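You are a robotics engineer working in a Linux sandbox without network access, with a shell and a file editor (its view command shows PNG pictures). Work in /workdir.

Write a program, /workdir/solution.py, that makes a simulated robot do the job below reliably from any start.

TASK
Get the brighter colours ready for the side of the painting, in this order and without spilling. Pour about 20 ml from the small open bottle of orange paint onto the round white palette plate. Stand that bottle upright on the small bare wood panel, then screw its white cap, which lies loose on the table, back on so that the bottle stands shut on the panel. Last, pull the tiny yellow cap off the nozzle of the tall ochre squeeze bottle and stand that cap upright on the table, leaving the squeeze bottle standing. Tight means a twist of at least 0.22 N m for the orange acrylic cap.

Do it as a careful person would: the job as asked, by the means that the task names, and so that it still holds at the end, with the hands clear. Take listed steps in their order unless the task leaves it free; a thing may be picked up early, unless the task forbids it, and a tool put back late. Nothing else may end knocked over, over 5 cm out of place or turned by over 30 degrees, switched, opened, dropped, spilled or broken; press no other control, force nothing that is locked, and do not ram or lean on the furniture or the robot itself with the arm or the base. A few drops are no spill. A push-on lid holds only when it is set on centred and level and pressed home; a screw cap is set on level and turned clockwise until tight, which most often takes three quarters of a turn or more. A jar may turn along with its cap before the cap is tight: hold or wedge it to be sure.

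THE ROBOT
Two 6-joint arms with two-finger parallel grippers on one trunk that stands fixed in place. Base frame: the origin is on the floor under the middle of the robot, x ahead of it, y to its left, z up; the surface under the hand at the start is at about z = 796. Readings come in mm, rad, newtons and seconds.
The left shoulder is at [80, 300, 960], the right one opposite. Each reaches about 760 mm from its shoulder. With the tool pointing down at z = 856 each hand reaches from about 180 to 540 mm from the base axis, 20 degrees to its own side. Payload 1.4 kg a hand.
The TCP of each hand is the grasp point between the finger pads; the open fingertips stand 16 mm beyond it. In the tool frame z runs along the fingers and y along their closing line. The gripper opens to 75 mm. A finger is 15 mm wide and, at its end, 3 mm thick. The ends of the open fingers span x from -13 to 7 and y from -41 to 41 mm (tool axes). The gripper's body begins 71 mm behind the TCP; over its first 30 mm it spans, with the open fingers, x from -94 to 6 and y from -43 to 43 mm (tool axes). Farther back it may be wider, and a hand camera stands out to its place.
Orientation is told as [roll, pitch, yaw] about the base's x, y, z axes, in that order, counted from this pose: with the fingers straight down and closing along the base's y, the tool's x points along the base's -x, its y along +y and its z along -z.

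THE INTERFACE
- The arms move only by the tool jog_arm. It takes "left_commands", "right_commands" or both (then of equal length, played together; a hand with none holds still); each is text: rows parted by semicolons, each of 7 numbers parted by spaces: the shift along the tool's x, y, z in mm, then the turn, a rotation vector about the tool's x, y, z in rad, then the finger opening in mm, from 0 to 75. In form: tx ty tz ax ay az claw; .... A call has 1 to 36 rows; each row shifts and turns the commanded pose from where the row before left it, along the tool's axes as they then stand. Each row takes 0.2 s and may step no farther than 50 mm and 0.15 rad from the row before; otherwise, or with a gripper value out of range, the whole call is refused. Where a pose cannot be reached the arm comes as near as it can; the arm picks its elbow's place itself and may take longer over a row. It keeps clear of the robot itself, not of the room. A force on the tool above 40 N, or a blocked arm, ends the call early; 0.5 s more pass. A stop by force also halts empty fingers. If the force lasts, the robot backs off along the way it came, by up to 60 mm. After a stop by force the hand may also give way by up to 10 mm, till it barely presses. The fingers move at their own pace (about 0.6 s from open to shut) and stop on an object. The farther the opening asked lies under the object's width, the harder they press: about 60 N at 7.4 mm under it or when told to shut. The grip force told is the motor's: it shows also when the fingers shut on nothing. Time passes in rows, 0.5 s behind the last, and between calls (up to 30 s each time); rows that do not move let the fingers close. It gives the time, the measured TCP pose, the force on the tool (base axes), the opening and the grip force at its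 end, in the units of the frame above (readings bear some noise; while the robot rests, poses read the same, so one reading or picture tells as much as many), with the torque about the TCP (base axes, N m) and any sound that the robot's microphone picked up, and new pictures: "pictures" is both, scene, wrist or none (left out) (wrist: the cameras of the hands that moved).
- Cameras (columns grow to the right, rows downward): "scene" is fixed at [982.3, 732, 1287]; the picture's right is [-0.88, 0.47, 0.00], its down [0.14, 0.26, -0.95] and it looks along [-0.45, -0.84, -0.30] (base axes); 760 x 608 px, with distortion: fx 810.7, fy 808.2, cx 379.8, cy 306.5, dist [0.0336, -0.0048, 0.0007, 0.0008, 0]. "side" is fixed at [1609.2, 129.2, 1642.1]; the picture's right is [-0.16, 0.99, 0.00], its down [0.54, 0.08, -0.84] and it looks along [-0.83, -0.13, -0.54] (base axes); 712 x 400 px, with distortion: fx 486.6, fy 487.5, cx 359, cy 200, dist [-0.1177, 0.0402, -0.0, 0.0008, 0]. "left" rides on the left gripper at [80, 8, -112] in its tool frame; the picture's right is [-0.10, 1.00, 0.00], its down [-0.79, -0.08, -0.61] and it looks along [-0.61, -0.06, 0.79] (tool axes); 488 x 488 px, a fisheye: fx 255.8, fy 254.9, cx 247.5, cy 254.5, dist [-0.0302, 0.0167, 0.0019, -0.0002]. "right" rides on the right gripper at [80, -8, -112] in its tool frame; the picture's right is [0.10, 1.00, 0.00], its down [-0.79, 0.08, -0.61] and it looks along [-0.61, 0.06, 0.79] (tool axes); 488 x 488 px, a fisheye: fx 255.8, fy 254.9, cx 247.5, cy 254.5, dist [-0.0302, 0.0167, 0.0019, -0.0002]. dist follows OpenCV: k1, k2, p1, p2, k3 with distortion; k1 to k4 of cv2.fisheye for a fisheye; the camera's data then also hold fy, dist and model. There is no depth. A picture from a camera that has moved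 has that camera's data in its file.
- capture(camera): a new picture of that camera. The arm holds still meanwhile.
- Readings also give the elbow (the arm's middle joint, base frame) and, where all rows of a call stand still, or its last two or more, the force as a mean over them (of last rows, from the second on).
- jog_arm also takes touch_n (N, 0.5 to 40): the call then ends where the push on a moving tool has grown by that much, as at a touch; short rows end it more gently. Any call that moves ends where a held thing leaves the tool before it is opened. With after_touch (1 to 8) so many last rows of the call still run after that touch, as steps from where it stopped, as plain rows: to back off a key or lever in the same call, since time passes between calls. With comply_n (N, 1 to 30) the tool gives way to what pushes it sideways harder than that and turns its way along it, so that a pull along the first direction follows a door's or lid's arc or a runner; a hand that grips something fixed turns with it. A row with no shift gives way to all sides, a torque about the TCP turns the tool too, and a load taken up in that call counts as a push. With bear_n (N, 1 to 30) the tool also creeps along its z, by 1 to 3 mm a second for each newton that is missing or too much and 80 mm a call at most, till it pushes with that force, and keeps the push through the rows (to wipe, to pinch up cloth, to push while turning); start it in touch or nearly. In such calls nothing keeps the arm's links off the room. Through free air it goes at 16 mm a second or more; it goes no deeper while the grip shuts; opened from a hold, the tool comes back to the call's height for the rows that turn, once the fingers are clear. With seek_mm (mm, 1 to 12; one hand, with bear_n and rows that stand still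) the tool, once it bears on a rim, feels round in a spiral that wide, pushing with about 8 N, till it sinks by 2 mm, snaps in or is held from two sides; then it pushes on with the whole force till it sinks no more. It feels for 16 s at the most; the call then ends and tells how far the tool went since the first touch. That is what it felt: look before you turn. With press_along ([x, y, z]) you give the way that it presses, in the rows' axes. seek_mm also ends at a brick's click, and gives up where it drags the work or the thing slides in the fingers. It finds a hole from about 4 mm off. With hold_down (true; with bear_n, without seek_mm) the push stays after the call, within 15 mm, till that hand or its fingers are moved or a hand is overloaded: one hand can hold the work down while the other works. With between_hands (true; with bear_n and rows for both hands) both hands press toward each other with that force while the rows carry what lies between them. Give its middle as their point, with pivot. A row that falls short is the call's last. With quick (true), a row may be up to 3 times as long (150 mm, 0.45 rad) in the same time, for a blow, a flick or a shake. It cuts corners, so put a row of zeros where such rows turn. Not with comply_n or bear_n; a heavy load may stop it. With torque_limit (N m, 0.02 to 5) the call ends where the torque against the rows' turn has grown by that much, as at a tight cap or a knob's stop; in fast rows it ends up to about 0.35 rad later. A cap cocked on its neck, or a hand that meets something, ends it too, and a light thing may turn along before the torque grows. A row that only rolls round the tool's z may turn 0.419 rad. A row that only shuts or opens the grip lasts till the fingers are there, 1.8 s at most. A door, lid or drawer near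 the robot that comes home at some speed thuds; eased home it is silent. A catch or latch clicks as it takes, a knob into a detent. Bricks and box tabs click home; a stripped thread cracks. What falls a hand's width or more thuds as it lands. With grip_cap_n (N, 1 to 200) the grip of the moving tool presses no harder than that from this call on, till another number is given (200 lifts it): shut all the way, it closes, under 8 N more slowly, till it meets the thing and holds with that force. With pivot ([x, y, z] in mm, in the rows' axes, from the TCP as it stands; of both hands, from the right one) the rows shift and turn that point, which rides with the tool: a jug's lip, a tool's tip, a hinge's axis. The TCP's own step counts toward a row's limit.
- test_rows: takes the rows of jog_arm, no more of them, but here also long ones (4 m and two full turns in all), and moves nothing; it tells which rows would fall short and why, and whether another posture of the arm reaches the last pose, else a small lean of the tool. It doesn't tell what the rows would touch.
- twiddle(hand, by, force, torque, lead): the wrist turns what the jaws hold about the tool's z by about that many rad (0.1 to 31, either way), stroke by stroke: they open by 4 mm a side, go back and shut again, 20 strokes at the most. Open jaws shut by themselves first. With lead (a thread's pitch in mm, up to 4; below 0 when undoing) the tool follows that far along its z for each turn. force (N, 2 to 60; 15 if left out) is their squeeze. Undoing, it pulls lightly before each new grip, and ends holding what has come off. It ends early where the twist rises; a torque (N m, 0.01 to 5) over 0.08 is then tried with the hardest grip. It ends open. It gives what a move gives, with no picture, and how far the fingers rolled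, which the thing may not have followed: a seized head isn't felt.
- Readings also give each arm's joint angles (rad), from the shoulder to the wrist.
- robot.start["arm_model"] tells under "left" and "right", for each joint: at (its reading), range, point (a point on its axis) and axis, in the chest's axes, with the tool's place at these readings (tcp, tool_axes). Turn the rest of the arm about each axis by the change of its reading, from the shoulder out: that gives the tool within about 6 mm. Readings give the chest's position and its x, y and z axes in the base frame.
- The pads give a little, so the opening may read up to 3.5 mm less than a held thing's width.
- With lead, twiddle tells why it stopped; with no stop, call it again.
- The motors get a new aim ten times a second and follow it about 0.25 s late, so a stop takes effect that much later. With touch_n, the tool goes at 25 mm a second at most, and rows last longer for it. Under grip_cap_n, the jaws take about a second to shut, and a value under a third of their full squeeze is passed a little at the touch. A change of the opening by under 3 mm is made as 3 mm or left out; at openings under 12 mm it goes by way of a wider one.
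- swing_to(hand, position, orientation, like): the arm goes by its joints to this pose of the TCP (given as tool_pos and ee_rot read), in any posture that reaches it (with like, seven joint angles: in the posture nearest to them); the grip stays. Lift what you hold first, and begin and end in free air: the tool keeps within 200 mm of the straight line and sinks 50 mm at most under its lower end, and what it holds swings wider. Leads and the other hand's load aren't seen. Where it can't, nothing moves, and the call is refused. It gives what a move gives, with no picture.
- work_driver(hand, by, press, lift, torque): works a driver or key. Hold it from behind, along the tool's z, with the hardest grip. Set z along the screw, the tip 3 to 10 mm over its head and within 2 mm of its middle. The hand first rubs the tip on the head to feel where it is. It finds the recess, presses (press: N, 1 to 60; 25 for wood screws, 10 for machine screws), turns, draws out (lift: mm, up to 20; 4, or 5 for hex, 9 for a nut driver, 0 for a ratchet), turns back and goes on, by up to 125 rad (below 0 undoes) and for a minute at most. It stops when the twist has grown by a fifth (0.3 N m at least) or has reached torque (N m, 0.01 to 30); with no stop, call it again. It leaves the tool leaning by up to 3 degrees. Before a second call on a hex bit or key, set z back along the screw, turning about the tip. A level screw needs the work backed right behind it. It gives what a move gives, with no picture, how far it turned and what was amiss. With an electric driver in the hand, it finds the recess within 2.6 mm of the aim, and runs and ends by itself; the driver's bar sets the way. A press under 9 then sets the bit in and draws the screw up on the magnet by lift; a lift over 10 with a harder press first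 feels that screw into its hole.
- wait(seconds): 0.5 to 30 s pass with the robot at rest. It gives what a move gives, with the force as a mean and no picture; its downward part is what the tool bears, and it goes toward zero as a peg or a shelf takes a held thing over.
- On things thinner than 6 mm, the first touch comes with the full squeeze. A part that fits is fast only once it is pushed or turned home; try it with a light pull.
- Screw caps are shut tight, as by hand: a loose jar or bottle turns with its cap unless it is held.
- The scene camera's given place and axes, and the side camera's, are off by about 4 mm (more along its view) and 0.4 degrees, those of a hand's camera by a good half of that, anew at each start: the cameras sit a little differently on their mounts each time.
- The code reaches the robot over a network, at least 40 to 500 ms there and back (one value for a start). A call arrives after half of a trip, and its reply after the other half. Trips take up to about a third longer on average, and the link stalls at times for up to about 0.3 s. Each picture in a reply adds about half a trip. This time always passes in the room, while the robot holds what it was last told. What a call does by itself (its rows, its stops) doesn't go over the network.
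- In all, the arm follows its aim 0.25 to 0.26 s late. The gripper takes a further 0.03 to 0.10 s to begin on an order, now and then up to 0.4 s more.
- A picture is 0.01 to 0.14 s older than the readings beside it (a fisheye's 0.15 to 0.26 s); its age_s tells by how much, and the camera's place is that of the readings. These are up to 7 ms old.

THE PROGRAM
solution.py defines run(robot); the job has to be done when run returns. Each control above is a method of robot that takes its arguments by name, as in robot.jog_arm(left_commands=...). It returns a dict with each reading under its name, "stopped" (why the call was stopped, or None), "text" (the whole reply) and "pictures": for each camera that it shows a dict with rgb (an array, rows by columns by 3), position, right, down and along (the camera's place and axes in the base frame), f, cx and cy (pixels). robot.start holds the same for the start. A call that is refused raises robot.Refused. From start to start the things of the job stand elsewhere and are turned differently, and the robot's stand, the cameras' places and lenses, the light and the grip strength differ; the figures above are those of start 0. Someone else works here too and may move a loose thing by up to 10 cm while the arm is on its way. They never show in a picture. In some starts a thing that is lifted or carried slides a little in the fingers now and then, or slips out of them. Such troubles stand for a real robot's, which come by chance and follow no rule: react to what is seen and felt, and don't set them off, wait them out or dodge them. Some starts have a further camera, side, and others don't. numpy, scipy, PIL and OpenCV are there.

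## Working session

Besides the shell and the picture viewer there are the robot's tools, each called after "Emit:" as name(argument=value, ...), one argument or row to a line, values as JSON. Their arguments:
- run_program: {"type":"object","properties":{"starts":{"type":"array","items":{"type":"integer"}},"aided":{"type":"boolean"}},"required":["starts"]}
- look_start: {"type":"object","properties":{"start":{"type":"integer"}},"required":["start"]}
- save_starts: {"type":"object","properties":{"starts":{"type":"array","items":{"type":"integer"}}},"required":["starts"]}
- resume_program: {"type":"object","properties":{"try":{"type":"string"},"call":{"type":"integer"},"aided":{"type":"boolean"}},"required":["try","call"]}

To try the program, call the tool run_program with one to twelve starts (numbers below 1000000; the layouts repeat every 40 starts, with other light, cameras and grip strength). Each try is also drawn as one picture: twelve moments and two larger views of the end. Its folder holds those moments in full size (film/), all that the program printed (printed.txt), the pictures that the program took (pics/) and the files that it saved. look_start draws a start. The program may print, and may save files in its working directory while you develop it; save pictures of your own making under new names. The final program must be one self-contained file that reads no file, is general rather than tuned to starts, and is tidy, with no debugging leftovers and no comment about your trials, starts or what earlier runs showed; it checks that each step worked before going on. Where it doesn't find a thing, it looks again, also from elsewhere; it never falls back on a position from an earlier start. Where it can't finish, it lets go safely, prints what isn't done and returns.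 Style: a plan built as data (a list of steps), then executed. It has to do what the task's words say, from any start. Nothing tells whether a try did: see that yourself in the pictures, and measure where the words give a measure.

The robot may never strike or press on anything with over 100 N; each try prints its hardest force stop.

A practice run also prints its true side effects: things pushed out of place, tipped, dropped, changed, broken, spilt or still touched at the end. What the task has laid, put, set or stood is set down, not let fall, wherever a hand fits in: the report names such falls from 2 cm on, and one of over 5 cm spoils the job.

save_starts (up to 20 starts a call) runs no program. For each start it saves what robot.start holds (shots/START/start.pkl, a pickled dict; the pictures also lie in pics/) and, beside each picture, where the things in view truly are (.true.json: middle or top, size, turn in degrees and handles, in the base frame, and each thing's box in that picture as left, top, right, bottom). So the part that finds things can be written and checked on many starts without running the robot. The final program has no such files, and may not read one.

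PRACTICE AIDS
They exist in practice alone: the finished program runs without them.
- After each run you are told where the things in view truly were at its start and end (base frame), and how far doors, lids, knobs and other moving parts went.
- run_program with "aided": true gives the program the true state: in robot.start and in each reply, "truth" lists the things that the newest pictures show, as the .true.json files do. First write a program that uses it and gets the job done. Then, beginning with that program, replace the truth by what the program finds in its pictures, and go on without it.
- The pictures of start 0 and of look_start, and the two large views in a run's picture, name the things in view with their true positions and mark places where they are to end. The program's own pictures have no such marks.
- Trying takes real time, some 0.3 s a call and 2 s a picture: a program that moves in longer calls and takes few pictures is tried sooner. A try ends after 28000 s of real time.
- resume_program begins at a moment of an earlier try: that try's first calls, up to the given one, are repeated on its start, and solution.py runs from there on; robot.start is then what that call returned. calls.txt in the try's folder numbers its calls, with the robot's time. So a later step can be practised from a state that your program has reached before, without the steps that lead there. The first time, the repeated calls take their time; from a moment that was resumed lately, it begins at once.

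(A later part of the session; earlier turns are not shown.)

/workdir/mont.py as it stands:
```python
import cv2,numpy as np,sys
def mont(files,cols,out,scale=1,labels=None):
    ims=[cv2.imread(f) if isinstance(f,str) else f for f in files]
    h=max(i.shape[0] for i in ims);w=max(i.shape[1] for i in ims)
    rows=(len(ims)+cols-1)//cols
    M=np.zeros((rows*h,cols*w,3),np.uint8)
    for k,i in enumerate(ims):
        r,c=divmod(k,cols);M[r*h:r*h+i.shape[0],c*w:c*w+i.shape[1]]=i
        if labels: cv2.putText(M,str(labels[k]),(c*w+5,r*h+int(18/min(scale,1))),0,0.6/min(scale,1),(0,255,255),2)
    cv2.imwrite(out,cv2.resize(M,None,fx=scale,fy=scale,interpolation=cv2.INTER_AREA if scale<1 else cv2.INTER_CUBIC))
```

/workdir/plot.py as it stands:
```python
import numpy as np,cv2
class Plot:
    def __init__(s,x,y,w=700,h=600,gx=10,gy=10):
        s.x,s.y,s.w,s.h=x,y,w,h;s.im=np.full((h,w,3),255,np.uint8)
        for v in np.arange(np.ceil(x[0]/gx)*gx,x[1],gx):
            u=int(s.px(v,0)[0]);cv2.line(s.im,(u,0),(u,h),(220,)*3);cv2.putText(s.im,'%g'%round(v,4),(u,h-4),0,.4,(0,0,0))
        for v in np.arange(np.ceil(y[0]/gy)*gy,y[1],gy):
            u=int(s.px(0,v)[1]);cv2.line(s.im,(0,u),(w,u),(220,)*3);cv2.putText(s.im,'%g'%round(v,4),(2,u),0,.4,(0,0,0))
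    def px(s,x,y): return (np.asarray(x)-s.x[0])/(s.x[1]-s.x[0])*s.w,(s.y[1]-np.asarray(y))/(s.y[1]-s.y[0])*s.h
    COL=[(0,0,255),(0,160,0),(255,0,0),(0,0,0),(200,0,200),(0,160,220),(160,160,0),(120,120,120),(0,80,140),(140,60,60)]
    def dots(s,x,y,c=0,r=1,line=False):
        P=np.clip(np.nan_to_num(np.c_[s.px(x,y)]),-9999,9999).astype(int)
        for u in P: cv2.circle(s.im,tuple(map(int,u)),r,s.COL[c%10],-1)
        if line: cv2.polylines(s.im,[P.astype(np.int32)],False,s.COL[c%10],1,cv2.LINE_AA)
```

```bash
cd /workdir && cat src/00_head.py src/10_kin.py src/40_belief.py
```

```text
"""Pour orange paint on the palette, shut its bottle on the panel, uncap the squeeze bottle.

The arms' readings are some degrees off the truth, so a Kalman filter learns the joint
offsets and the cameras' mounts from the room's straight lines and from the outlines of
the things, and tracks those things. PLAN, at the end of the file, lists the steps.

Lengths are in mm and poses are 4 x 4 matrices in the base frame, unless told otherwise.
"""
from collections import namedtuple
from copy import copy

import cv2
import numpy as np
from scipy.spatial.transform import Rotation

HANDS = ("left", "right")
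UP = np.array([0.0, 0.0, 1.0])
TABLE_Z, PAINTING_Z, PANEL_Z = 800.0, 805.0, 809.0
OPEN = 75.0


class Failed(Exception):
    """A step did not have its effect."""


# ---------------------------------------------------------------- geometry

def unit(v):
    v = np.asarray(v, float)
    return v / (np.linalg.norm(v, axis=-1, keepdims=True) + 1e-12)


def ramp(x, a, b):
    """0 at a, 1 at b, and constant beyond them."""
    return np.clip((x - a) / (b - a), 0, 1)


def band(x, a, b, c, d):
    return np.minimum(ramp(x, a, b), ramp(x, d, c))


def rot(vector):
    vector = np.array(vector, float)
    return Rotation.from_rotvec(vector.reshape(-1, 3)).as_matrix().reshape(vector.shape + (3,))


def rotvec(matrix):
    return Rotation.from_matrix(matrix).as_rotvec()


def pose(position=(0, 0, 0), axes=np.eye(3)):
    position, axes = np.asarray(position, float), np.asarray(axes, float)
    result = np.zeros(np.broadcast_shapes(position.shape[:-1], axes.shape[:-2]) + (4, 4))
    result[..., :3, :3], result[..., :3, 3], result[..., 3, 3] = axes, position, 1
    return result


def inverse(a):
    return np.linalg.inv(a)


def carry(a, points):
    """Points given in frame a, in the frame that a is given in."""
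    return np.asarray(points, float) @ a[:3, :3].T + a[:3, 3]


def nudge(a, change):
    """Shift a pose by change[:3] and turn it in place by change[3:]."""
    return pose(a[:3, 3] + change[:3], rot(change[3:]) @ a[:3, :3])


def difference(a, b):
    """The change that nudges b to a."""
    return np.r_[a[:3, 3] - b[:3, 3], rotvec(a[:3, :3] @ b[:3, :3].T)]


def shifted(a, by):
    return pose(a[:3, 3] + by, a[:3, :3])


def swung(a, centre, vector):
    """A pose turned about a point."""
    turn = rot(vector)
    return pose(centre + turn @ (a[:3, 3] - centre), turn @ a[:3, :3])


def between(a, b, count):
    """Evenly spaced poses from a (left out) to b."""
    change, share = difference(b, a), np.arange(1, count + 1)[:, None] / count
    return pose(a[:3, 3] + share * change[:3], rot(share * change[3:]) @ a[:3, :3])


def level(heading):
    """The level unit vector at a heading in degrees."""
    return np.array([np.cos(np.radians(heading)), np.sin(np.radians(heading)), 0])


def aim(heading, dip):
    """Axes of a tool that points along a heading, dip degrees below level, jaws level."""
    along = level(heading) * np.cos(np.radians(dip)) - UP * np.sin(np.radians(dip))
    across = level(heading + 90)
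    return np.column_stack([np.cross(across, along), across, along])


def heading_of(tool):
    return np.degrees(np.arctan2(tool[1, 2], tool[0, 2]))


def lean(a):
    """Degrees between a frame's z axis and the vertical."""
    return np.degrees(np.arccos(np.clip(a[2, 2], -1, 1)))


def spread(shift, turn):
    """Standard deviations of a pose from mm and degrees."""
    return np.r_[np.broadcast_to(shift, 3), np.radians(np.broadcast_to(turn, 3))]


# ---------------------------------------------------------------- the arms' build

SHOULDER = {"left": np.array([60.0, 300, 960]), "right": np.array([60.0, -300, 960])}
HIP, UPPER_ARM, FOREARM, WRIST_LINK, ELBOW_BEND = 20.0, 264.0, 252.2, 74.0, 0.2402
WRIST_IN_TOOL = np.array([-44.0, 0, -166.3])
JOINT_LOW = np.array([-2.5, -1.536, 0.45, -1.536, -1.536, -2.059])
JOINT_HIGH = np.array([2.5, 2.059, 3.054, 1.536, 1.536, 2.059])

# Spheres (x, y, z, radius; tool axes) round one finger, and round the body and its camera.
FINGER_SPHERES = np.array([(0, 3, 8, 8), (-6, 5, -12, 13), (-18, 9, -34, 21),
                           (-30, 14, -56, 28), (-70, 10, -70, 22)], float)
BODY_SPHERES = np.array([(-20, 25, -86, 28), (-20, -25, -86, 28), (-68, 25, -86, 28),
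                         (-68, -25, -86, 28), (-44, 0, -118, 36), (-44, 0, -160, 38),
                         (15, 0, -130, 12), (45, 0, -126, 12), (86, 0, -119, 20)], float)


def link(joints, angle):
    """Unit vectors in the arm's plane, at an angle from the vertical."""
    out = np.stack([np.cos(joints[..., 0]), np.sin(joints[..., 0]), 0 * angle], -1)
    return np.sin(angle)[..., None] * out + np.cos(angle)[..., None] * UP


def joint_points(hand, joints):
    """The shoulder, the elbow, the forearm's end and the wrist."""
    _, second, third, fourth = np.moveaxis(joints[..., :4], -1, 0)
    shoulder = SHOULDER[hand] + HIP * link(joints, 0 * second + np.pi / 2)
    elbow = shoulder + UPPER_ARM * link(joints, second)
    end = elbow + FOREARM * link(joints, second + third - ELBOW_BEND)
    return shoulder, elbow, end, end + WRIST_LINK * link(joints, second + third + fourth)


def forward(hand, joints):
    """Tool poses of joint angles."""
    angles = np.stack([joints[..., 0], joints[..., 1:4].sum(-1), -joints[..., 4]], -1)
    axes = Rotation.from_euler("ZYX", angles).as_matrix() @ rot(joints[..., 5:] * UP)
    return pose(joint_points(hand, joints)[3] - axes @ WRIST_IN_TOOL, axes)


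def solve(hand, tools):
    """Joint angles of tool poses, and the rad left to the nearest limit (below 0: no reach)."""
    wrist = tools[..., :3, 3] + tools[..., :3, :3] @ WRIST_IN_TOOL - SHOULDER[hand]
    first = np.arctan2(wrist[..., 1], wrist[..., 0])
    local = rot(-first[..., None] * UP) @ tools[..., :3, :3]
    side = np.arcsin(np.clip(local[..., 1, 2], -1, 1))
    pitch = np.arctan2(local[..., 0, 2], local[..., 2, 2]) % (2 * np.pi)
    out = np.hypot(wrist[..., 0], wrist[..., 1]) - HIP - WRIST_LINK * np.sin(pitch)
    up = wrist[..., 2] - WRIST_LINK * np.cos(pitch)
    cosine = (out ** 2 + up ** 2 - UPPER_ARM ** 2 - FOREARM ** 2) / (2 * UPPER_ARM * FOREARM)
    bend = np.arccos(np.clip(cosine, -1, 1))
    second = np.arctan2(out, up) - np.arctan2(FOREARM * np.sin(bend),
                                              UPPER_ARM + FOREARM * np.cos(bend))
    third = bend + ELBOW_BEND
    rolled = rot(side[..., None] * [1, 0, 0]) @ rot(pitch[..., None] * [0, -1, 0]) @ local
    roll = np.arctan2(rolled[..., 1, 0], rolled[..., 0, 0])
    joints = np.stack([first, second, third, pitch - second - third, side, roll], -1)
    margin = np.minimum(joints - JOINT_LOW, JOINT_HIGH - joints).min(-1)
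    return joints, margin - np.maximum(cosine - 1, 0)


def arm_spheres(hand, joints):
    """Spheres round the links of an arm."""
    shoulder, elbow, end, wrist = joint_points(hand, joints)
    forearm = joints[..., 1] + joints[..., 2]
    knee = elbow + 60 * link(joints, forearm - np.pi / 2) + 50 * link(joints, forearm)
    motor = link(joints, forearm + joints[..., 3] - np.pi / 2)
    centres = [shoulder + (elbow - shoulder) * share for share in (0.4, 0.6, 0.8, 1)]
    centres += [knee + (end - knee) * share for share in (0, 0.25, 0.5, 0.75, 1)]
    centres += [wrist + 45 * motor, (end + wrist) / 2 + 40 * motor]
    radii = np.array([36, 36, 36, 48, 45, 34, 34, 34, 42, 42, 36.0])
    centres = np.stack(centres, -2)
    return np.concatenate([centres, 0 * centres[..., :1] + radii[:, None]], -1)


def hand_spheres(opening):
    finger = FINGER_SPHERES + [0, opening / 2, 0, 0]
    return np.vstack([finger, finger * [1, -1, 1, 1], BODY_SPHERES])


def read_pose(reply, hand):
    axes = Rotation.from_euler("xyz", reply[hand + "_ee_rot"]).as_matrix()
    return pose(reply[hand + "_tool_pos"], axes @ aim(0, 90))


# ---------------------------------------------------------------- what is known

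# floor: the height that the shape stands at; proof: the evidence needed to count it as found;
# bulk: upright cylinders (radius, top above the table) that the arms keep clear of.
Kind = namedtuple("Kind", "shape floor proof bulk")
THINGS = {
    "bottle": Kind(BOTTLE, PAINTING_Z, 0.6, [(24, 110), (15, 142)]),
    "squeeze": Kind(SQUEEZE, TABLE_Z, 0.6, [(32, 155), (15, 180), (6, 211)]),
    "plate": Kind(PLATE, TABLE_Z + 26, 0.6, [(122, 33)]),
    "panel": Kind(PANEL, TABLE_Z, 0.65, []),
    "pail": Kind(PAIL, TABLE_Z, 0.6, [(92, 210)]),
    "roll": Kind(ROLL, TABLE_Z, 0.9, [(58, 280)]),
    "cap": Kind(CAP, TABLE_Z, 0.8, [(15, 16)]),
    "tip": Kind(TIP, TABLE_Z, 0.8, [(5, 11)]),
}
WORK_MIDDLE, WORK_RADIUS = (600, -200), 480
NEAR_RADIUS = 170       # how far round its last place a thing is sought first
JOINT_OFFSETS = np.radians([0.45, 0.9, 0.5, 1.3, 1.3, 2.9])
FLANGE_OFFSET, WOBBLE = spread(4.5, 1), spread(2, 0.5)


class Belief:
    """A Kalman filter whose state is made of named parts of six numbers each."""

    def __init__(self):
        self.slots, self.state, self.cov = {}, np.zeros(0), np.zeros((0, 0))
        self.base, self.holder, self.joints, self.watchers = {}, {}, {}, {}
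        for hand in HANDS:
            self.restart(hand + " joints", JOINT_OFFSETS)
            self.restart(hand + " flange", FLANGE_OFFSET)
            self.restart(hand + " wobble", WOBBLE)
            self.restart(hand + " camera", spread(2.5, 0.3))
        for camera in ("scene", "side"):
            self.restart(camera + " camera", spread([4, 4, 8], 0.4))

    def restart(self, name, sigma):
        if name not in self.slots:
            self.slots[name] = slice(len(self.state), len(self.state) + 6)
            self.state, self.cov = np.pad(self.state, (0, 6)), np.pad(self.cov, (0, 6))
        slot = self.slots[name]
        self.state[slot] = self.cov[slot] = self.cov[:, slot] = 0
        self.loosen(name, sigma)

    def loosen(self, name, sigma):
        self.cov[self.slots[name], self.slots[name]] += np.diag(np.square(sigma))

    def part(self, name):
        return self.state[self.slots[name]]

    def doubt(self, name):
        """The standard deviation of a thing's position along its least certain direction."""
        slot = self.slots[name]
        return np.sqrt(np.linalg.eigvalsh(self.cov[slot, slot][:3, :3]).max())

    def moved(self, hand, joints):
        """Take in new joint readings: what was learnt of the wobble fades with the way gone."""
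        kept = np.exp(-np.linalg.norm(joints - self.joints.get(hand, joints)) / 0.8)
        slot = self.slots[hand + " wobble"]
        self.state[slot] *= kept
        self.cov[slot] *= kept
        self.cov[:, slot] *= kept
        self.loosen(hand + " wobble", WOBBLE * np.sqrt(1 - kept ** 2))
        self.joints[hand] = joints

    def slant(self, hand):
        """How the hand sits on its arm: a lasting offset, and a wobble that changes with posture."""
        return nudge(pose(), self.part(hand + " flange") + self.part(hand + " wobble"))

    def tool(self, hand):
        """The true pose of a hand's TCP."""
        return forward(hand, self.joints[hand] + self.part(hand + " joints")) @ self.slant(hand)

    def readings_for(self, hand, tools):
        """The joint readings at which the TCP truly has these poses, and their margins."""
        joints, margin = solve(hand, tools @ inverse(self.slant(hand)))
        joints = joints - self.part(hand + " joints")
        return joints, np.minimum(margin + 0.05, np.minimum(joints - JOINT_LOW, JOINT_HIGH - joints).min(-1))

    def camera(self, view):
        mounted = view.told @ nudge(pose(), self.part(view.name + " camera"))
        if view.name not in HANDS:
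            return mounted
        return self.tool(view.name) @ inverse(forward(view.name, self.joints[view.name])) @ mounted

    def put(self, name, place, sigma, holder=None):
        """Start a thing anew at a pose, standing free or riding with a hand."""
        self.base[name] = inverse(self.tool(holder)) @ place if holder else place
        self.holder[name], self.watchers[name] = holder, set()
        self.restart(name, sigma)

    def in_hand(self, name):
        return nudge(self.base[name], self.part(name))

    def place(self, name):
        if name == "room":
            return pose()
        if name in HANDS:
            return self.tool(name)
        holder = self.holder[name]
        return self.tool(holder) @ self.in_hand(name) if holder else self.in_hand(name)

    def at(self, name):
        return self.place(name)[:3, 3]

    def slopes(self, function, names):
        """A function of the state, and its derivatives by the parts with these names."""
        value = function()
        jacobian = np.zeros((len(value), len(self.state)))
        for part, slot in self.slots.items():
            if part.split()[0] in names:
                for k in range(slot.start, slot.stop):
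                    self.state[k] += 1e-4
                    jacobian[:, k] = (function() - value) / 1e-4
                    self.state[k] -= 1e-4
        return value, jacobian

    def seen(self, view, name):
        """The pose that a thing should seem to have, given the pose that the view assumes."""
        return view.pose @ inverse(self.camera(view)) @ self.place(name)

    def expect(self, view, name):
        """That pose, and the standard deviations of its six numbers."""
        guess = self.seen(view, name)
        _, jacobian = self.slopes(lambda: difference(self.seen(view, name), guess),
                                  (view.name, name, self.holder.get(name)))
        return guess, np.sqrt(np.diag(jacobian @ self.cov @ jacobian.T))

    def fuse(self, view, name, fit, floor, gate=25.0):
        """Take in a fit unless it contradicts what is known; floor adds to its covariance."""
        miss, jacobian = self.slopes(lambda: difference(self.seen(view, name), fit.pose),
                                     (view.name, name, self.holder.get(name)))
        weight = inverse(jacobian @ self.cov @ jacobian.T + inverse(fit.information) + floor)
        if miss @ weight @ miss > gate:
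            return False
        if view.name not in HANDS:
            if view.name in self.watchers[name]:      # a fixed camera only repeats its errors
                return True
            self.watchers[name].add(view.name)
        gain = self.cov @ jacobian.T @ weight
        self.state -= gain @ miss
        self.cov -= gain @ jacobian @ self.cov
        self.cov = (self.cov + self.cov.T) / 2
        view.pose = self.camera(view)
        return True


def fit_floor(view, fit, shape):
    """The covariance that an outline fit has on top of its own."""
    sight = fit.pose[:3, 3] - view.eye
    pixel = np.linalg.norm(sight) / view.focal[0]
    floor = np.diag(spread(0.2 + 0.3 * pixel, 1.5) ** 2)
    floor[:3, :3] += np.outer(sight, sight) * (0.004 + 0.35 * pixel / shape.radius) ** 2
    return floor


Sighting = namedtuple("Sighting", "view weight fit cov")


def agreeing(sightings, first):
    """The weightiest sighting of each view that may be of the same thing as the first."""
    chosen = {id(first.view): first}
    for other in sorted(sightings, key=lambda sighting: -sighting.weight):
        gap = other.fit.pose[:3, 3] - first.fit.pose[:3, 3]
        if gap @ np.linalg.solve(other.cov + first.cov, gap) < 9:
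            chosen.setdefault(id(other.view), other)
    return list(chosen.values())


def mean_place(sightings, kind):
    """The pose of a standing thing that suits its sightings best."""
    weights = [inverse(one.cov) * one.weight for one in sightings]
    middle = np.linalg.solve(sum(weights), sum(w @ one.fit.pose[:3, 3] for w, one in zip(weights, sightings)))
    axes = max(sightings, key=lambda one: one.weight).fit.pose[:3, :3]
    return pose([*middle[:2], kind.floor + kind.shape.height / 2], rot(UP * np.arctan2(axes[1, 0], axes[0, 0])))


class Sight:
    """Turns pictures into knowledge."""

    def __init__(self, belief):
        self.belief, self.sure = belief, set()
        self.sightings = {name: [] for name in THINGS}

    def forget(self, name):
        self.sure.discard(name)
        self.sightings[name].clear()

    def plain_view(self, name, picture, opening=None):
        """A view with the best known pose, and without the camera's own hand."""
        view = View(name, picture)
        view.pose = self.belief.camera(view)
        if name in HANDS:
            for points in Fingers(opening).hulls(self.belief.tool(name)):
                view.hide(points)
        return view

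    def open_view(self, name, picture, opening=None):
        """A view whose pose, for a hand's camera, is first refined by the fingers and the room."""
        belief, view = self.belief, self.plain_view(name, picture, opening)
        if name not in HANDS:
            return view
        if opening > OPEN - 1:
            guess, sigma = belief.expect(view, name)
            fit = fit_outline(view, Fingers(opening), guess, spread(4, 0.3), 2 + 1.5 * sigma[:3].max())
            if fit and fit.share > 0.8:
                belief.fuse(view, name, fit, np.diag(spread(0.6, 1) ** 2))
        span = min(2 + 3 * np.degrees(belief.expect(view, "room")[1][3:].max()), 11)
        fit = fit_room(view, span)
        if fit and fit.count >= 7.5 * span:     # the wider the search, the more lines must agree
            belief.fuse(view, "room", fit, np.diag(spread(1, 0.35) ** 2), 16)
        return view

    def shaded(self, view, name, rim=2):
        """The view without the parts where other known things stand in front of a thing."""
        belief, view = self.belief, copy(view)
        view.clear, view.pose = view.clear.copy(), belief.camera(view)
        for other in self.sure & {"bottle", "squeeze"} - {name}:
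            nearer = (np.linalg.norm(belief.at(other)[:2] - view.eye[:2]) + 15
                      < np.linalg.norm(belief.at(name)[:2] - view.eye[:2]))
            if nearer or name in ("panel", "plate"):
                view.hide(THINGS[other].shape.hull(belief.place(other)), rim)
        return view

    def track(self, view, name, start=None):
        """Fit a thing where it is thought to be, or from a start nearby; tell whether it is there."""
        shape, view = THINGS[name].shape, self.shaded(view, name)
        guess, sigma = self.belief.expect(view, name)
        pixel = np.linalg.norm(guess[:3, 3] - view.eye) / view.focal[0]
        reach = np.clip(1.5 + sigma[:3].max() / pixel, 2, 8)
        if start is not None:
            guess, reach = pose(start, guess[:3, :3]), 3
        fit = fit_outline(view, shape, guess, 3 * sigma + spread(2, 1), reach)
        return bool(fit and fit.share >= 0.65 and self.belief.fuse(view, name, fit, fit_floor(view, fit, shape)))

    def gather(self, view, name):
        """Search a view for a thing; give the sightings, of all views so far, that agree best."""
        kind, sightings = THINGS[name], self.sightings[name]
        view.pose = self.belief.camera(view)
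        sightings[:] = [one for one in sightings if np.linalg.norm(one.view.eye - view.eye) > 30]
        region = (self.belief.at(name), NEAR_RADIUS) if name in self.sure else (WORK_MIDDLE, WORK_RADIUS)
        for merit, fit in search(view, kind.shape, kind.floor, *region):
            sight = fit.pose[:3, 3] - view.eye
            if merit > 0.9 and abs(fit.pose[2, 3] - kind.floor - kind.shape.height / 2) < 30:
                cov = np.outer(sight, sight) * 0.04 ** 2 + np.eye(3) * (4 + 0.01 * np.linalg.norm(sight)) ** 2
                sightings.append(Sighting(view, merit - 0.9, fit, cov))
        groups = [agreeing(sightings, sighting) for sighting in sightings]
        return max(groups, key=lambda group: sum(one.weight for one in group), default=[])

    def notice(self, view, name):
        """Find a standing thing where it was, else elsewhere; tell whether the view shows it."""
        kind, known = THINGS[name], name in self.sure
        found = known and self.track(view, name)
        if not found:
            group = self.gather(view, name)
            own = [one.fit.pose[:3, 3] for one in group if one.view is view]
            if known and own and self.track(view, name, own[0]):
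                found = True
            else:
                found = bool(own) and sum(one.weight for one in group) >= kind.proof
                if found or group and not known:
                    self.belief.put(name, mean_place(group, kind),
                                    spread([20, 20, 2], [2, 2, 5] if name == "plate" else [0.2, 0.2, 5]))
                if found:
                    self.sure.add(name)
                    self.track(view, name, own[0])
        if found:
            self.sightings[name].clear()
        return found
```

```bash
cd /workdir && cat core.py t29.py sm.py dev/trace.py; python3 sm.py 022
```

```text
import glob,pickle,json,time,sys
for _f in sorted(glob.glob('/workdir/src/*.py')): exec(compile(open(_f).read(),_f,'exec'))
from mont import mont
from plot import Plot
np.set_printoptions(suppress=True,precision=2,linewidth=170)
def bgr(a): return np.ascontiguousarray(a[...,::-1])
def T0(s):
    T={}
    for f in glob.glob(f'/workdir/shots/{s}/pics/*.true.json'):
        for t in json.load(open(f))['things']: T[t['name']]=t
    return T
def shot(s): return pickle.load(open(f'/workdir/shots/{s}/start.pkl','rb'))
def draw(im,view,shape,place,col=(0,255,0),k=1,o=(0,0)):
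    for u in view.pixel(shape.outline(place,view.eye)[0]): cv2.circle(im,tuple(np.round(((u-o)*k+(k-1)/2)*16).astype(int).tolist()),12,col,-1,cv2.LINE_AA,4)
def crop(view,c,half,k,fits=()):
    u=np.round(view.pixel(c)).astype(int)-half;im=cv2.warpAffine(bgr(view.rgb),np.array([[k,0,-u[0]*k+(k-1)/2],[0,k,-u[1]*k+(k-1)/2]],float),(int(2*half*k),)*2,flags=cv2.INTER_CUBIC)
    for i,(sh,pl) in enumerate(fits): draw(im,view,sh,pl,[(0,255,0),(255,0,255),(255,255,0)][i%3],k,u)
    return im
NAMES={'bottle':'orange acrylic bottle','squeeze':'yellow paint squeeze bottle','cap':'orange acrylic cap','panel':'bare wood panel','plate':'palette plate','roll':'paper towel roll'}
def ideal(s):
    "a Job whose belief holds the truth"
    class R: start=shot(s)
    j=Job(R);t=T0(s)
    for n,k in THINGS.items():
        if n=='tip':continue
        c=np.array(t[NAMES[n]]['centre']) if n!='pail' else np.array(t['palette plate']['centre'])+([50,-196,40] if s!=24 else [-196,-50,40])
        j.belief.put(n,pose([c[0],c[1],k.floor+k.shape.height/2],rot(UP*np.radians(t[NAMES[n]]['yaw'] if n=='panel' else 0))),spread(3 if n not in('roll','pail') else 10,1));j.sight.sure.add(n)
    return j
def setarm(j,h,T,gap=None):
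    a=j.arms[h];a.joints=solve(h,T)[0];j.belief.moved(h,a.joints)
    if gap:a.gap=gap
def log(run): return pickle.load(open(f'/workdir/runs/{run}/log.pkl','rb'))
def pic(p): return {**p,'rgb':cv2.imdecode(p['rgb'],1)}
def calls(run):
    "call number -> (name, kw, reply)"
    return [e[1:] for e in log(run) if e[0]=='call']
def img(C,n,cam): return bgr(pic(C[n][2]['pictures'][cam])['rgb'])
class Stop(BaseException):pass
class Replay:
    "returns the logged replies in order"
    class Refused(Exception):pass
    def __init__(s,run,n,last):
        s.C=calls(run);s.first=s.n=n;s.last=last;s.base=([e[2] for e in log(run) if e[0]=='state'] or [0])[0]
        s.start=s.reply(0)
    def reply(s,i):
        r=dict(s.C[i][2]);r['pictures']={k:pic(p) for k,p in r.get('pictures',{}).items()};return r
    def __getattr__(s,k):
        def f(**kw):
            s.n+=1
            if s.n>s.last or s.n-s.base>=len(s.C) or s.C[s.n-s.base][0]!=k: raise Stop((s.n,k))
            return s.reply(s.n-s.base)
        return f
def restore(run,title,last=9999):
    e=[e for e in log(run) if e[0]=='state' and e[1].startswith(title)][0]
    r=Replay(run,e[2],last);j=Job(r);st,arms,sure=pickle.loads(e[3])
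    for a,v in st.items():
        if a=='belief': vars(j.belief).update(v)
        else: setattr(j,a,v)
    for h,d in arms.items(): vars(j.arms[h]).update(d)
    j.sight.sure=set(sure);return j
def play(j,step,**k):
    try: step(j,**k)
    except (Stop,Failed) as e: print('stop',repr(e))
from core import *
from scipy.spatial import ConvexHull,cKDTree
def cloud(P,sp=2.5):
    P=np.array(P,float);h=ConvexHull(P);o=[]
    for s in h.simplices:
        a,b,c=P[s];n=int(max(np.linalg.norm(a-b),np.linalg.norm(a-c),np.linalg.norm(b-c))/sp)+1
        u,v=np.meshgrid(np.arange(n+1),np.arange(n+1));m=u+v<=n
        o.append(a+(b-a)*u[m,None]/n+(c-a)*v[m,None]/n)
    o=np.vstack(o);_,i=np.unique(np.round(o/2),axis=0,return_index=True);return o[i]
tip=cloud([(5.6,0,16),(-5.8,0,15.1),(-28.8,0,-19),(6,0,-19),(5.6,3.4,15.6),(-5.8,3,15),(-28.8,4,-19),(6.2,9,-19)])
root=cloud([(-28.8,0,-19),(6,0,-19),(-28.8,4,-19),(6.2,9,-19),(-90,0,-56),(-92,0,-68),(6,0,-68),(6,27,-58),(6,27,-68),(-92,8,-68),(-90,8,-56),(-44,24,-58),(-44,24,-68)])
body=cloud([(x,y,z) for x in(6,-94) for y in(-43,43) for z in(-71,-101)])
cam=cloud([(x,y,z) for x in(72,100) for y in(-22,22) for z in(-105,-133)])
def hand(op):
    f=np.vstack([tip,root])+[0,op/2,0];return np.vstack([f,f*[1,-1,1],body,cam])
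def clear(ldip,lh,short,rdip,rise,op,rels):
    L=carry(pose(np.array([0,0,809+lh])-short*level(0),aim(0,ldip)),hand(47));t=cKDTree(L);H=hand(op);o=[]
    for r in rels:
        ax=aim(r,rdip);T=pose(np.array([0,0,929+rise])-ax@FINGER_CORNER,ax)
        o.append(t.query(carry(T,H),distance_upper_bound=40)[0].min())
    return np.array(o),L[:,2].min()
if __name__=='__main__':
  rels=range(20,181,10);print(' '*28,np.array(rels))
  for p in [(16,75,7,50,3.5,42),(16,75,7,50,3.5,29),(16,70,9,50,3.5,42),(12,76,9,50,3.5,42),(16,75,7,60,3.5,42),(16,70,8,60,3.5,42),(16,70,8,55,4.5,40),(12,77,8,60,3.5,42),(20,62,8,60,3.5,42),(16,70,8,65,3.5,42),(16,70,8,70,3.5,42)]:
    c,m=clear(*p,rels);print('%-28s'%str(p),np.minimum(c,40).round().astype(int),round(m))
"sm.py RUNPREFIX: one summary per run"
import sys,glob,re
for d in sorted(glob.glob(f'/workdir/runs/{sys.argv[1]}*/trace.txt')):
    t=open(d).read();parts=re.split(r'^== ',t,flags=re.M)[1:];o=[]
    for p in parts:
        title=p.split(' call')[0];L=p.split('\n');sends=[l for l in L if l.startswith(' #')]
        k={'find the':'sv','take the orange':'tb','pour':'po','stand the bottle':'sb','hold':'hb','take the white':'tc','set the':'seat','screw':'scr','let go':'lg','pull':'pt','stand the yellow':'st','take the hands':'w'}
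        s=[v for a,v in k.items() if title.startswith(a)][0]+str(len(sends))
        rej=[l.split()[3][:3] for l in L if 'REJECTED' in l and ' room ' not in l and 'scene' not in l and 'side' not in l]
        no=[l.split()[3][:3] for l in L if l.startswith('   notice') and (' right ' in l or ' left ' in l)] if not s.startswith('sv') else []
        puts=[l.split()[1][:3] for l in L if l.startswith('   put') and '{}' in l] if s[:2] not in('sv',) else []
        if s[:2] in('sb','sc','st'): puts=puts[1:]
        if rej: s+=' R:'+','.join(rej)
        if no: s+=' N:'+','.join(no)
        if puts: s+=' P:'+','.join(puts)
        if s[:2]=='po':
            v=[l.split() for l in L if l.startswith('   paint')];s+=' ['+' '.join(x[1] for x in v if x[1]!='0' and x[1]!='0.0')+' @'+(v[-2][3] if len(v)>1 else '')+']'
        if s[:4]=='seat': s+=' seek'*p.count('seek_mm')
        if s[:3]=='scr':
            s+=' str%d'%p.count("'grip_cap_n': 50")+' Mz'+str([round(float(re.search(r'M \[[^]]*, ([-\d.]+)\]',l).group(1)),1) for l in sends if 'torque_limit' in l or float(re.search(r'M \[[^]]*, ([-\d.]+)\]',l).group(1))>.28][-7:]).replace(' ','')
        if 'stopped in' in p and s[:3]!='scr': s+=' STOP'
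        if 'FAILED' in p: s+=' FAILED'
        o.append(s)
    print(d.split('/')[-2][4:],' | '.join(o))


# ======== practice only ========
import pickle as _pk, threading as _th, os as _os, sys as _sys, faulthandler as _fh, time as _tm, traceback as _tb, copy as _cp
np.set_printoptions(suppress=True,precision=1,linewidth=200)
_NAMES={'bottle':'orange acrylic bottle','squeeze':'yellow paint squeeze bottle','cap':'orange acrylic cap','panel':'bare wood panel','plate':'palette plate','roll':'paper towel roll','tip':'nozzle cap','pail':'water pail'}
_LOG=[];_TRUTH={};_J=[None];_N=[0];_BASE=[0];_OUT=[]
def _p(*a): _OUT.append(' '.join(str(x) for x in a))
class _Spy:
    def __init__(s,r): s._r=r;s.start=r.start;s.Refused=r.Refused;s._note('start',{},r.start)
    def _note(s,k,kw,r):
        for t in r.get('truth',[]) or []: _TRUTH[t['name']]=t
        r=dict(r)
        if 'pictures' in r: r['pictures']={n:{**p,'rgb':cv2.imencode('.png',p['rgb'])[1]} for n,p in r['pictures'].items()}
        _LOG.append(('call',k,kw,r))
    def __getattr__(s,k):
        def f(**kw):
            r=getattr(s._r,k)(**kw);_N[0]+=1;s._note(k,kw,r);return r
        return f
def _wrap(cls,name,after):
    f=getattr(cls,name)
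    def g(self,*a,**k):
        r=f(self,*a,**k);after(self,r,*a,**k);return r
    setattr(cls,name,g)
def _a_send(s,r,*a,**k):
    qc=solve(s.hand,s.command)[0];_LOG.append(('send',s.hand,qc,s.joints,s.drag.copy(),s.load,r))
    _p(' #%d'%_N[0],s.hand[0],'t',s.reply['time'],'tcp',s.tool[:3,3],'cmd-q',np.degrees(qc-s.joints),'gap',s.gap,'F',s.reply[s.hand+'_wrist_force'],'M',s.reply[s.hand+'_wrist_torque'],{a:b for a,b in k.items() if a!='rest'} or '',r or '')
_wrap(Arm,'send',_a_send)
def _a_go(s,r,*g,**k): _OUT[-1]+=' off %s'%(difference(g[-1],s.tool)*[1,1,1,57.3,57.3,57.3])
_wrap(Arm,'go',_a_go)
_fuse=Belief.fuse
def _fuse2(s,view,name,fit,floor,gate=25.):
    m=difference(fit.pose,s.seen(view,name))*[1,1,1,57.3,57.3,57.3];r=_fuse(s,view,name,fit,floor,gate)
    _p('   fuse #%d'%_N[0],view.name,name,'share %.2f n %d'%(fit.share,fit.count),m,'' if r else 'REJECTED');_LOG.append(('fuse',_N[0],view.name,name,fit,r));return r
Belief.fuse=_fuse2
def _a_notice(s,r,view,name):
    if not r:_p('   notice #%d'%_N[0],view.name,name,'no',[(round(o.weight,2),o.fit.pose[:2,3].round().tolist()) for o in s.sightings[name] if o.view is view])
_wrap(Sight,'notice',_a_notice)
_wrap(Belief,'put',lambda s,r,name,place,*a,**k:_p('   put',name,place[:3,3],a[1:] or k))
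_wrap(Space,'route',lambda s,r,*a,**k:_p('   route',[x[:3,3].round().tolist() for x in r]))
_init=Job.__init__
def _init2(s,r): _J[0]=s;_init(s,r)
Job.__init__=_init2
def _errors():
    b=_J[0].belief;o=[]
    for n in b.base:
        t=_TRUTH.get(_NAMES.get(n))
        if t and 'centre' in t: o.append('%s %s'%(n,(b.at(n)-t['centre']).round().astype(int).tolist()))
    return ' '.join(o)
def _stepper(title,step):
    def f(job,**k):
        st={a:v for a,v in vars(job).items() if a not in('robot','arms','left','right','space','sight')}
        arms={h:{a:v for a,v in vars(m).items() if a not in('robot','belief','reply')} for h,m in job.arms.items()}
        _LOG.append(('state',title,_N[0],_pk.dumps(({a:(vars(v) if a=='belief' else v) for a,v in st.items()},arms,set(job.sight.sure)))))
        _p('==',title,'call',_N[0]);t=_tm.time();c=_N[0]
        try: return step(job,**k)
        except Failed as e: _p('FAILED',e);print('  (call %d)'%_N[0],end=' ');raise
        finally:
            _p('-- err',_errors(),'| %.0fs'%(_tm.time()-t),*[h[0]+str(np.degrees(job.belief.part(h+' joints'))) for h in HANDS])
    return f
PLAN=[Step(p[0],_stepper(*p[:2]),*p[2:]) for p in PLAN]
_run=run
def _save():
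    open('trace.txt','w').write('\n'.join(_OUT)+'\n');_pk.dump([tuple(tuple(v) if isinstance(v,Fit) else v for v in e) for e in _LOG],open('log.pkl','wb'))
def run(robot,_limit=2400):
    def bark():
        print('WATCHDOG',flush=True);_save();_fh.dump_traceback(file=_sys.__stderr__);_os._exit(3)
    for x in(_LOG,_OUT,_TRUTH):x.clear()
    _N[0]=_BASE[0];tm=_th.Timer(_limit,bark);tm.daemon=True;tm.start()
    try: _run(_Spy(robot))
    except Exception: print(_tb.format_exc()[-1200:]);_p(_tb.format_exc())
    finally: tm.cancel();_save()
_pop=paint_on_plate
def paint_on_plate(job,view):
    r=_pop(job,view);_p('   paint',r and round(r,1),'lean %.1f'%lean(job.belief.place('bottle')));return r
start104 sv4 R:bot,bot | tb5 | po22 N:pla [0.8 3.8 7.4 11.1 15.5 17.8 @85.4] | sb8 N:pan | hb5 | tc6 | seat0 FAILED | tc0 | seat0 FAILED | tc0 | seat0 FAILED | tc0 | seat0 FAILED | tc0 | seat0 FAILED | tc0 | seat14 N:bot P:cap FAILED
start105 sv4 R:rol | tb7 | po21 N:pla [1.3 4.3 7.7 12.3 15.8 18.0 @83.7] | sb0 N:pan FAILED | tb0 | po0 [ @] | sb0 N:pan FAILED | tb0 | po0 [ @] | sb0 N:pan FAILED | tb0 | po0 [ @] | sb0 N:pan FAILED | tb0 | po0 [ @] | sb0 N:pan FAILED | tb0 | po0 [ @] | sb0 N:pan,pan FAILED
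start110 sv4 | tb5 | po20 N:pla [2.7 4.6 7.5 10.6 13.9 17.1 19.3 @81.4] | sb7 N:pan | hb7 | tc6 | seat39 seek seek seek seek STOP | scr31 str7 Mz[0.1,0.2,0.1,0.1,0.1,0.5,1.2] | lg3 | pt20 | st9 | w2
start113 sv4 | tb5 | po20 N:pla [3.0 6.8 10.3 14.4 18.4 20.4 @82.5] | sb7 N:pan | hb5 | tc5 | seat5 | scr68 str3 Mz[0.3,0.3,0.3,0.4,0.5,0.6,0.4] | lg3 P:bot | pt9 | st11 | w2
start116 sv4 R:rol,rol,rol | tb5 | po25 [1.3 3.6 6.2 9.7 13.2 15.5 18.1 19.9 @83.0] | sb8 N:pan | hb5 | tc11 N:cap,cap | seat7 | scr67 str14 Mz[0.1,0.1,0.1,0.1,0.1,0.3,0.8] | lg3 | pt8 N:squ | st10 | w2
start118 sv4 | tb7 P:bot STOP FAILED | tb5 | po20 N:pla [2.2 4.8 7.9 11.8 15.7 17.5 @82.2] | sb7 N:pan,pan | hb7 | tc7 | seat47 seek seek seek seek seek STOP FAILED | tc0 | seat22 seek STOP | scr58 str10 Mz[0.1,0.1,0.1,0.6,-0.1,0.4,0.6] | lg3 | pt13 N:squ | st9 | w2
start142 sv4 R:rol,rol,rol | tb5 | po20 N:pla [0.3 2.1 4.8 8.0 11.1 14.3 17.2 19.7 @81.3] | sb7 N:pan | hb5 | tc5 | seat19 seek STOP | scr36 str8 Mz[0.1,0.1,0.1,0.1,0.1,0.1,1.2] | lg3 | pt8 | st11 | w2
start147 sv4 R:rol,rol | tb6 | po25 N:pla [0.8 3.5 7.2 10.9 15.1 18.7 @87.5] | sb10 N:pan,pan P:pan,bot | hb7 | tc7 | seat6 | scr19 str2 Mz[-0.4,0.1] FAILED | tc0 | seat0 | scr12 str2 Mz[0.1] FAILED | tc3 R:cap,cap,cap,cap,cap,cap,cap,cap,cap,cap,cap,cap,cap N:cap,cap,cap,cap,cap,cap,cap P:cap FAILED | tc0 N:cap FAILED | tc0 N:cap FAILED | tc5 R:bot N:cap P:bot FAILED
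```

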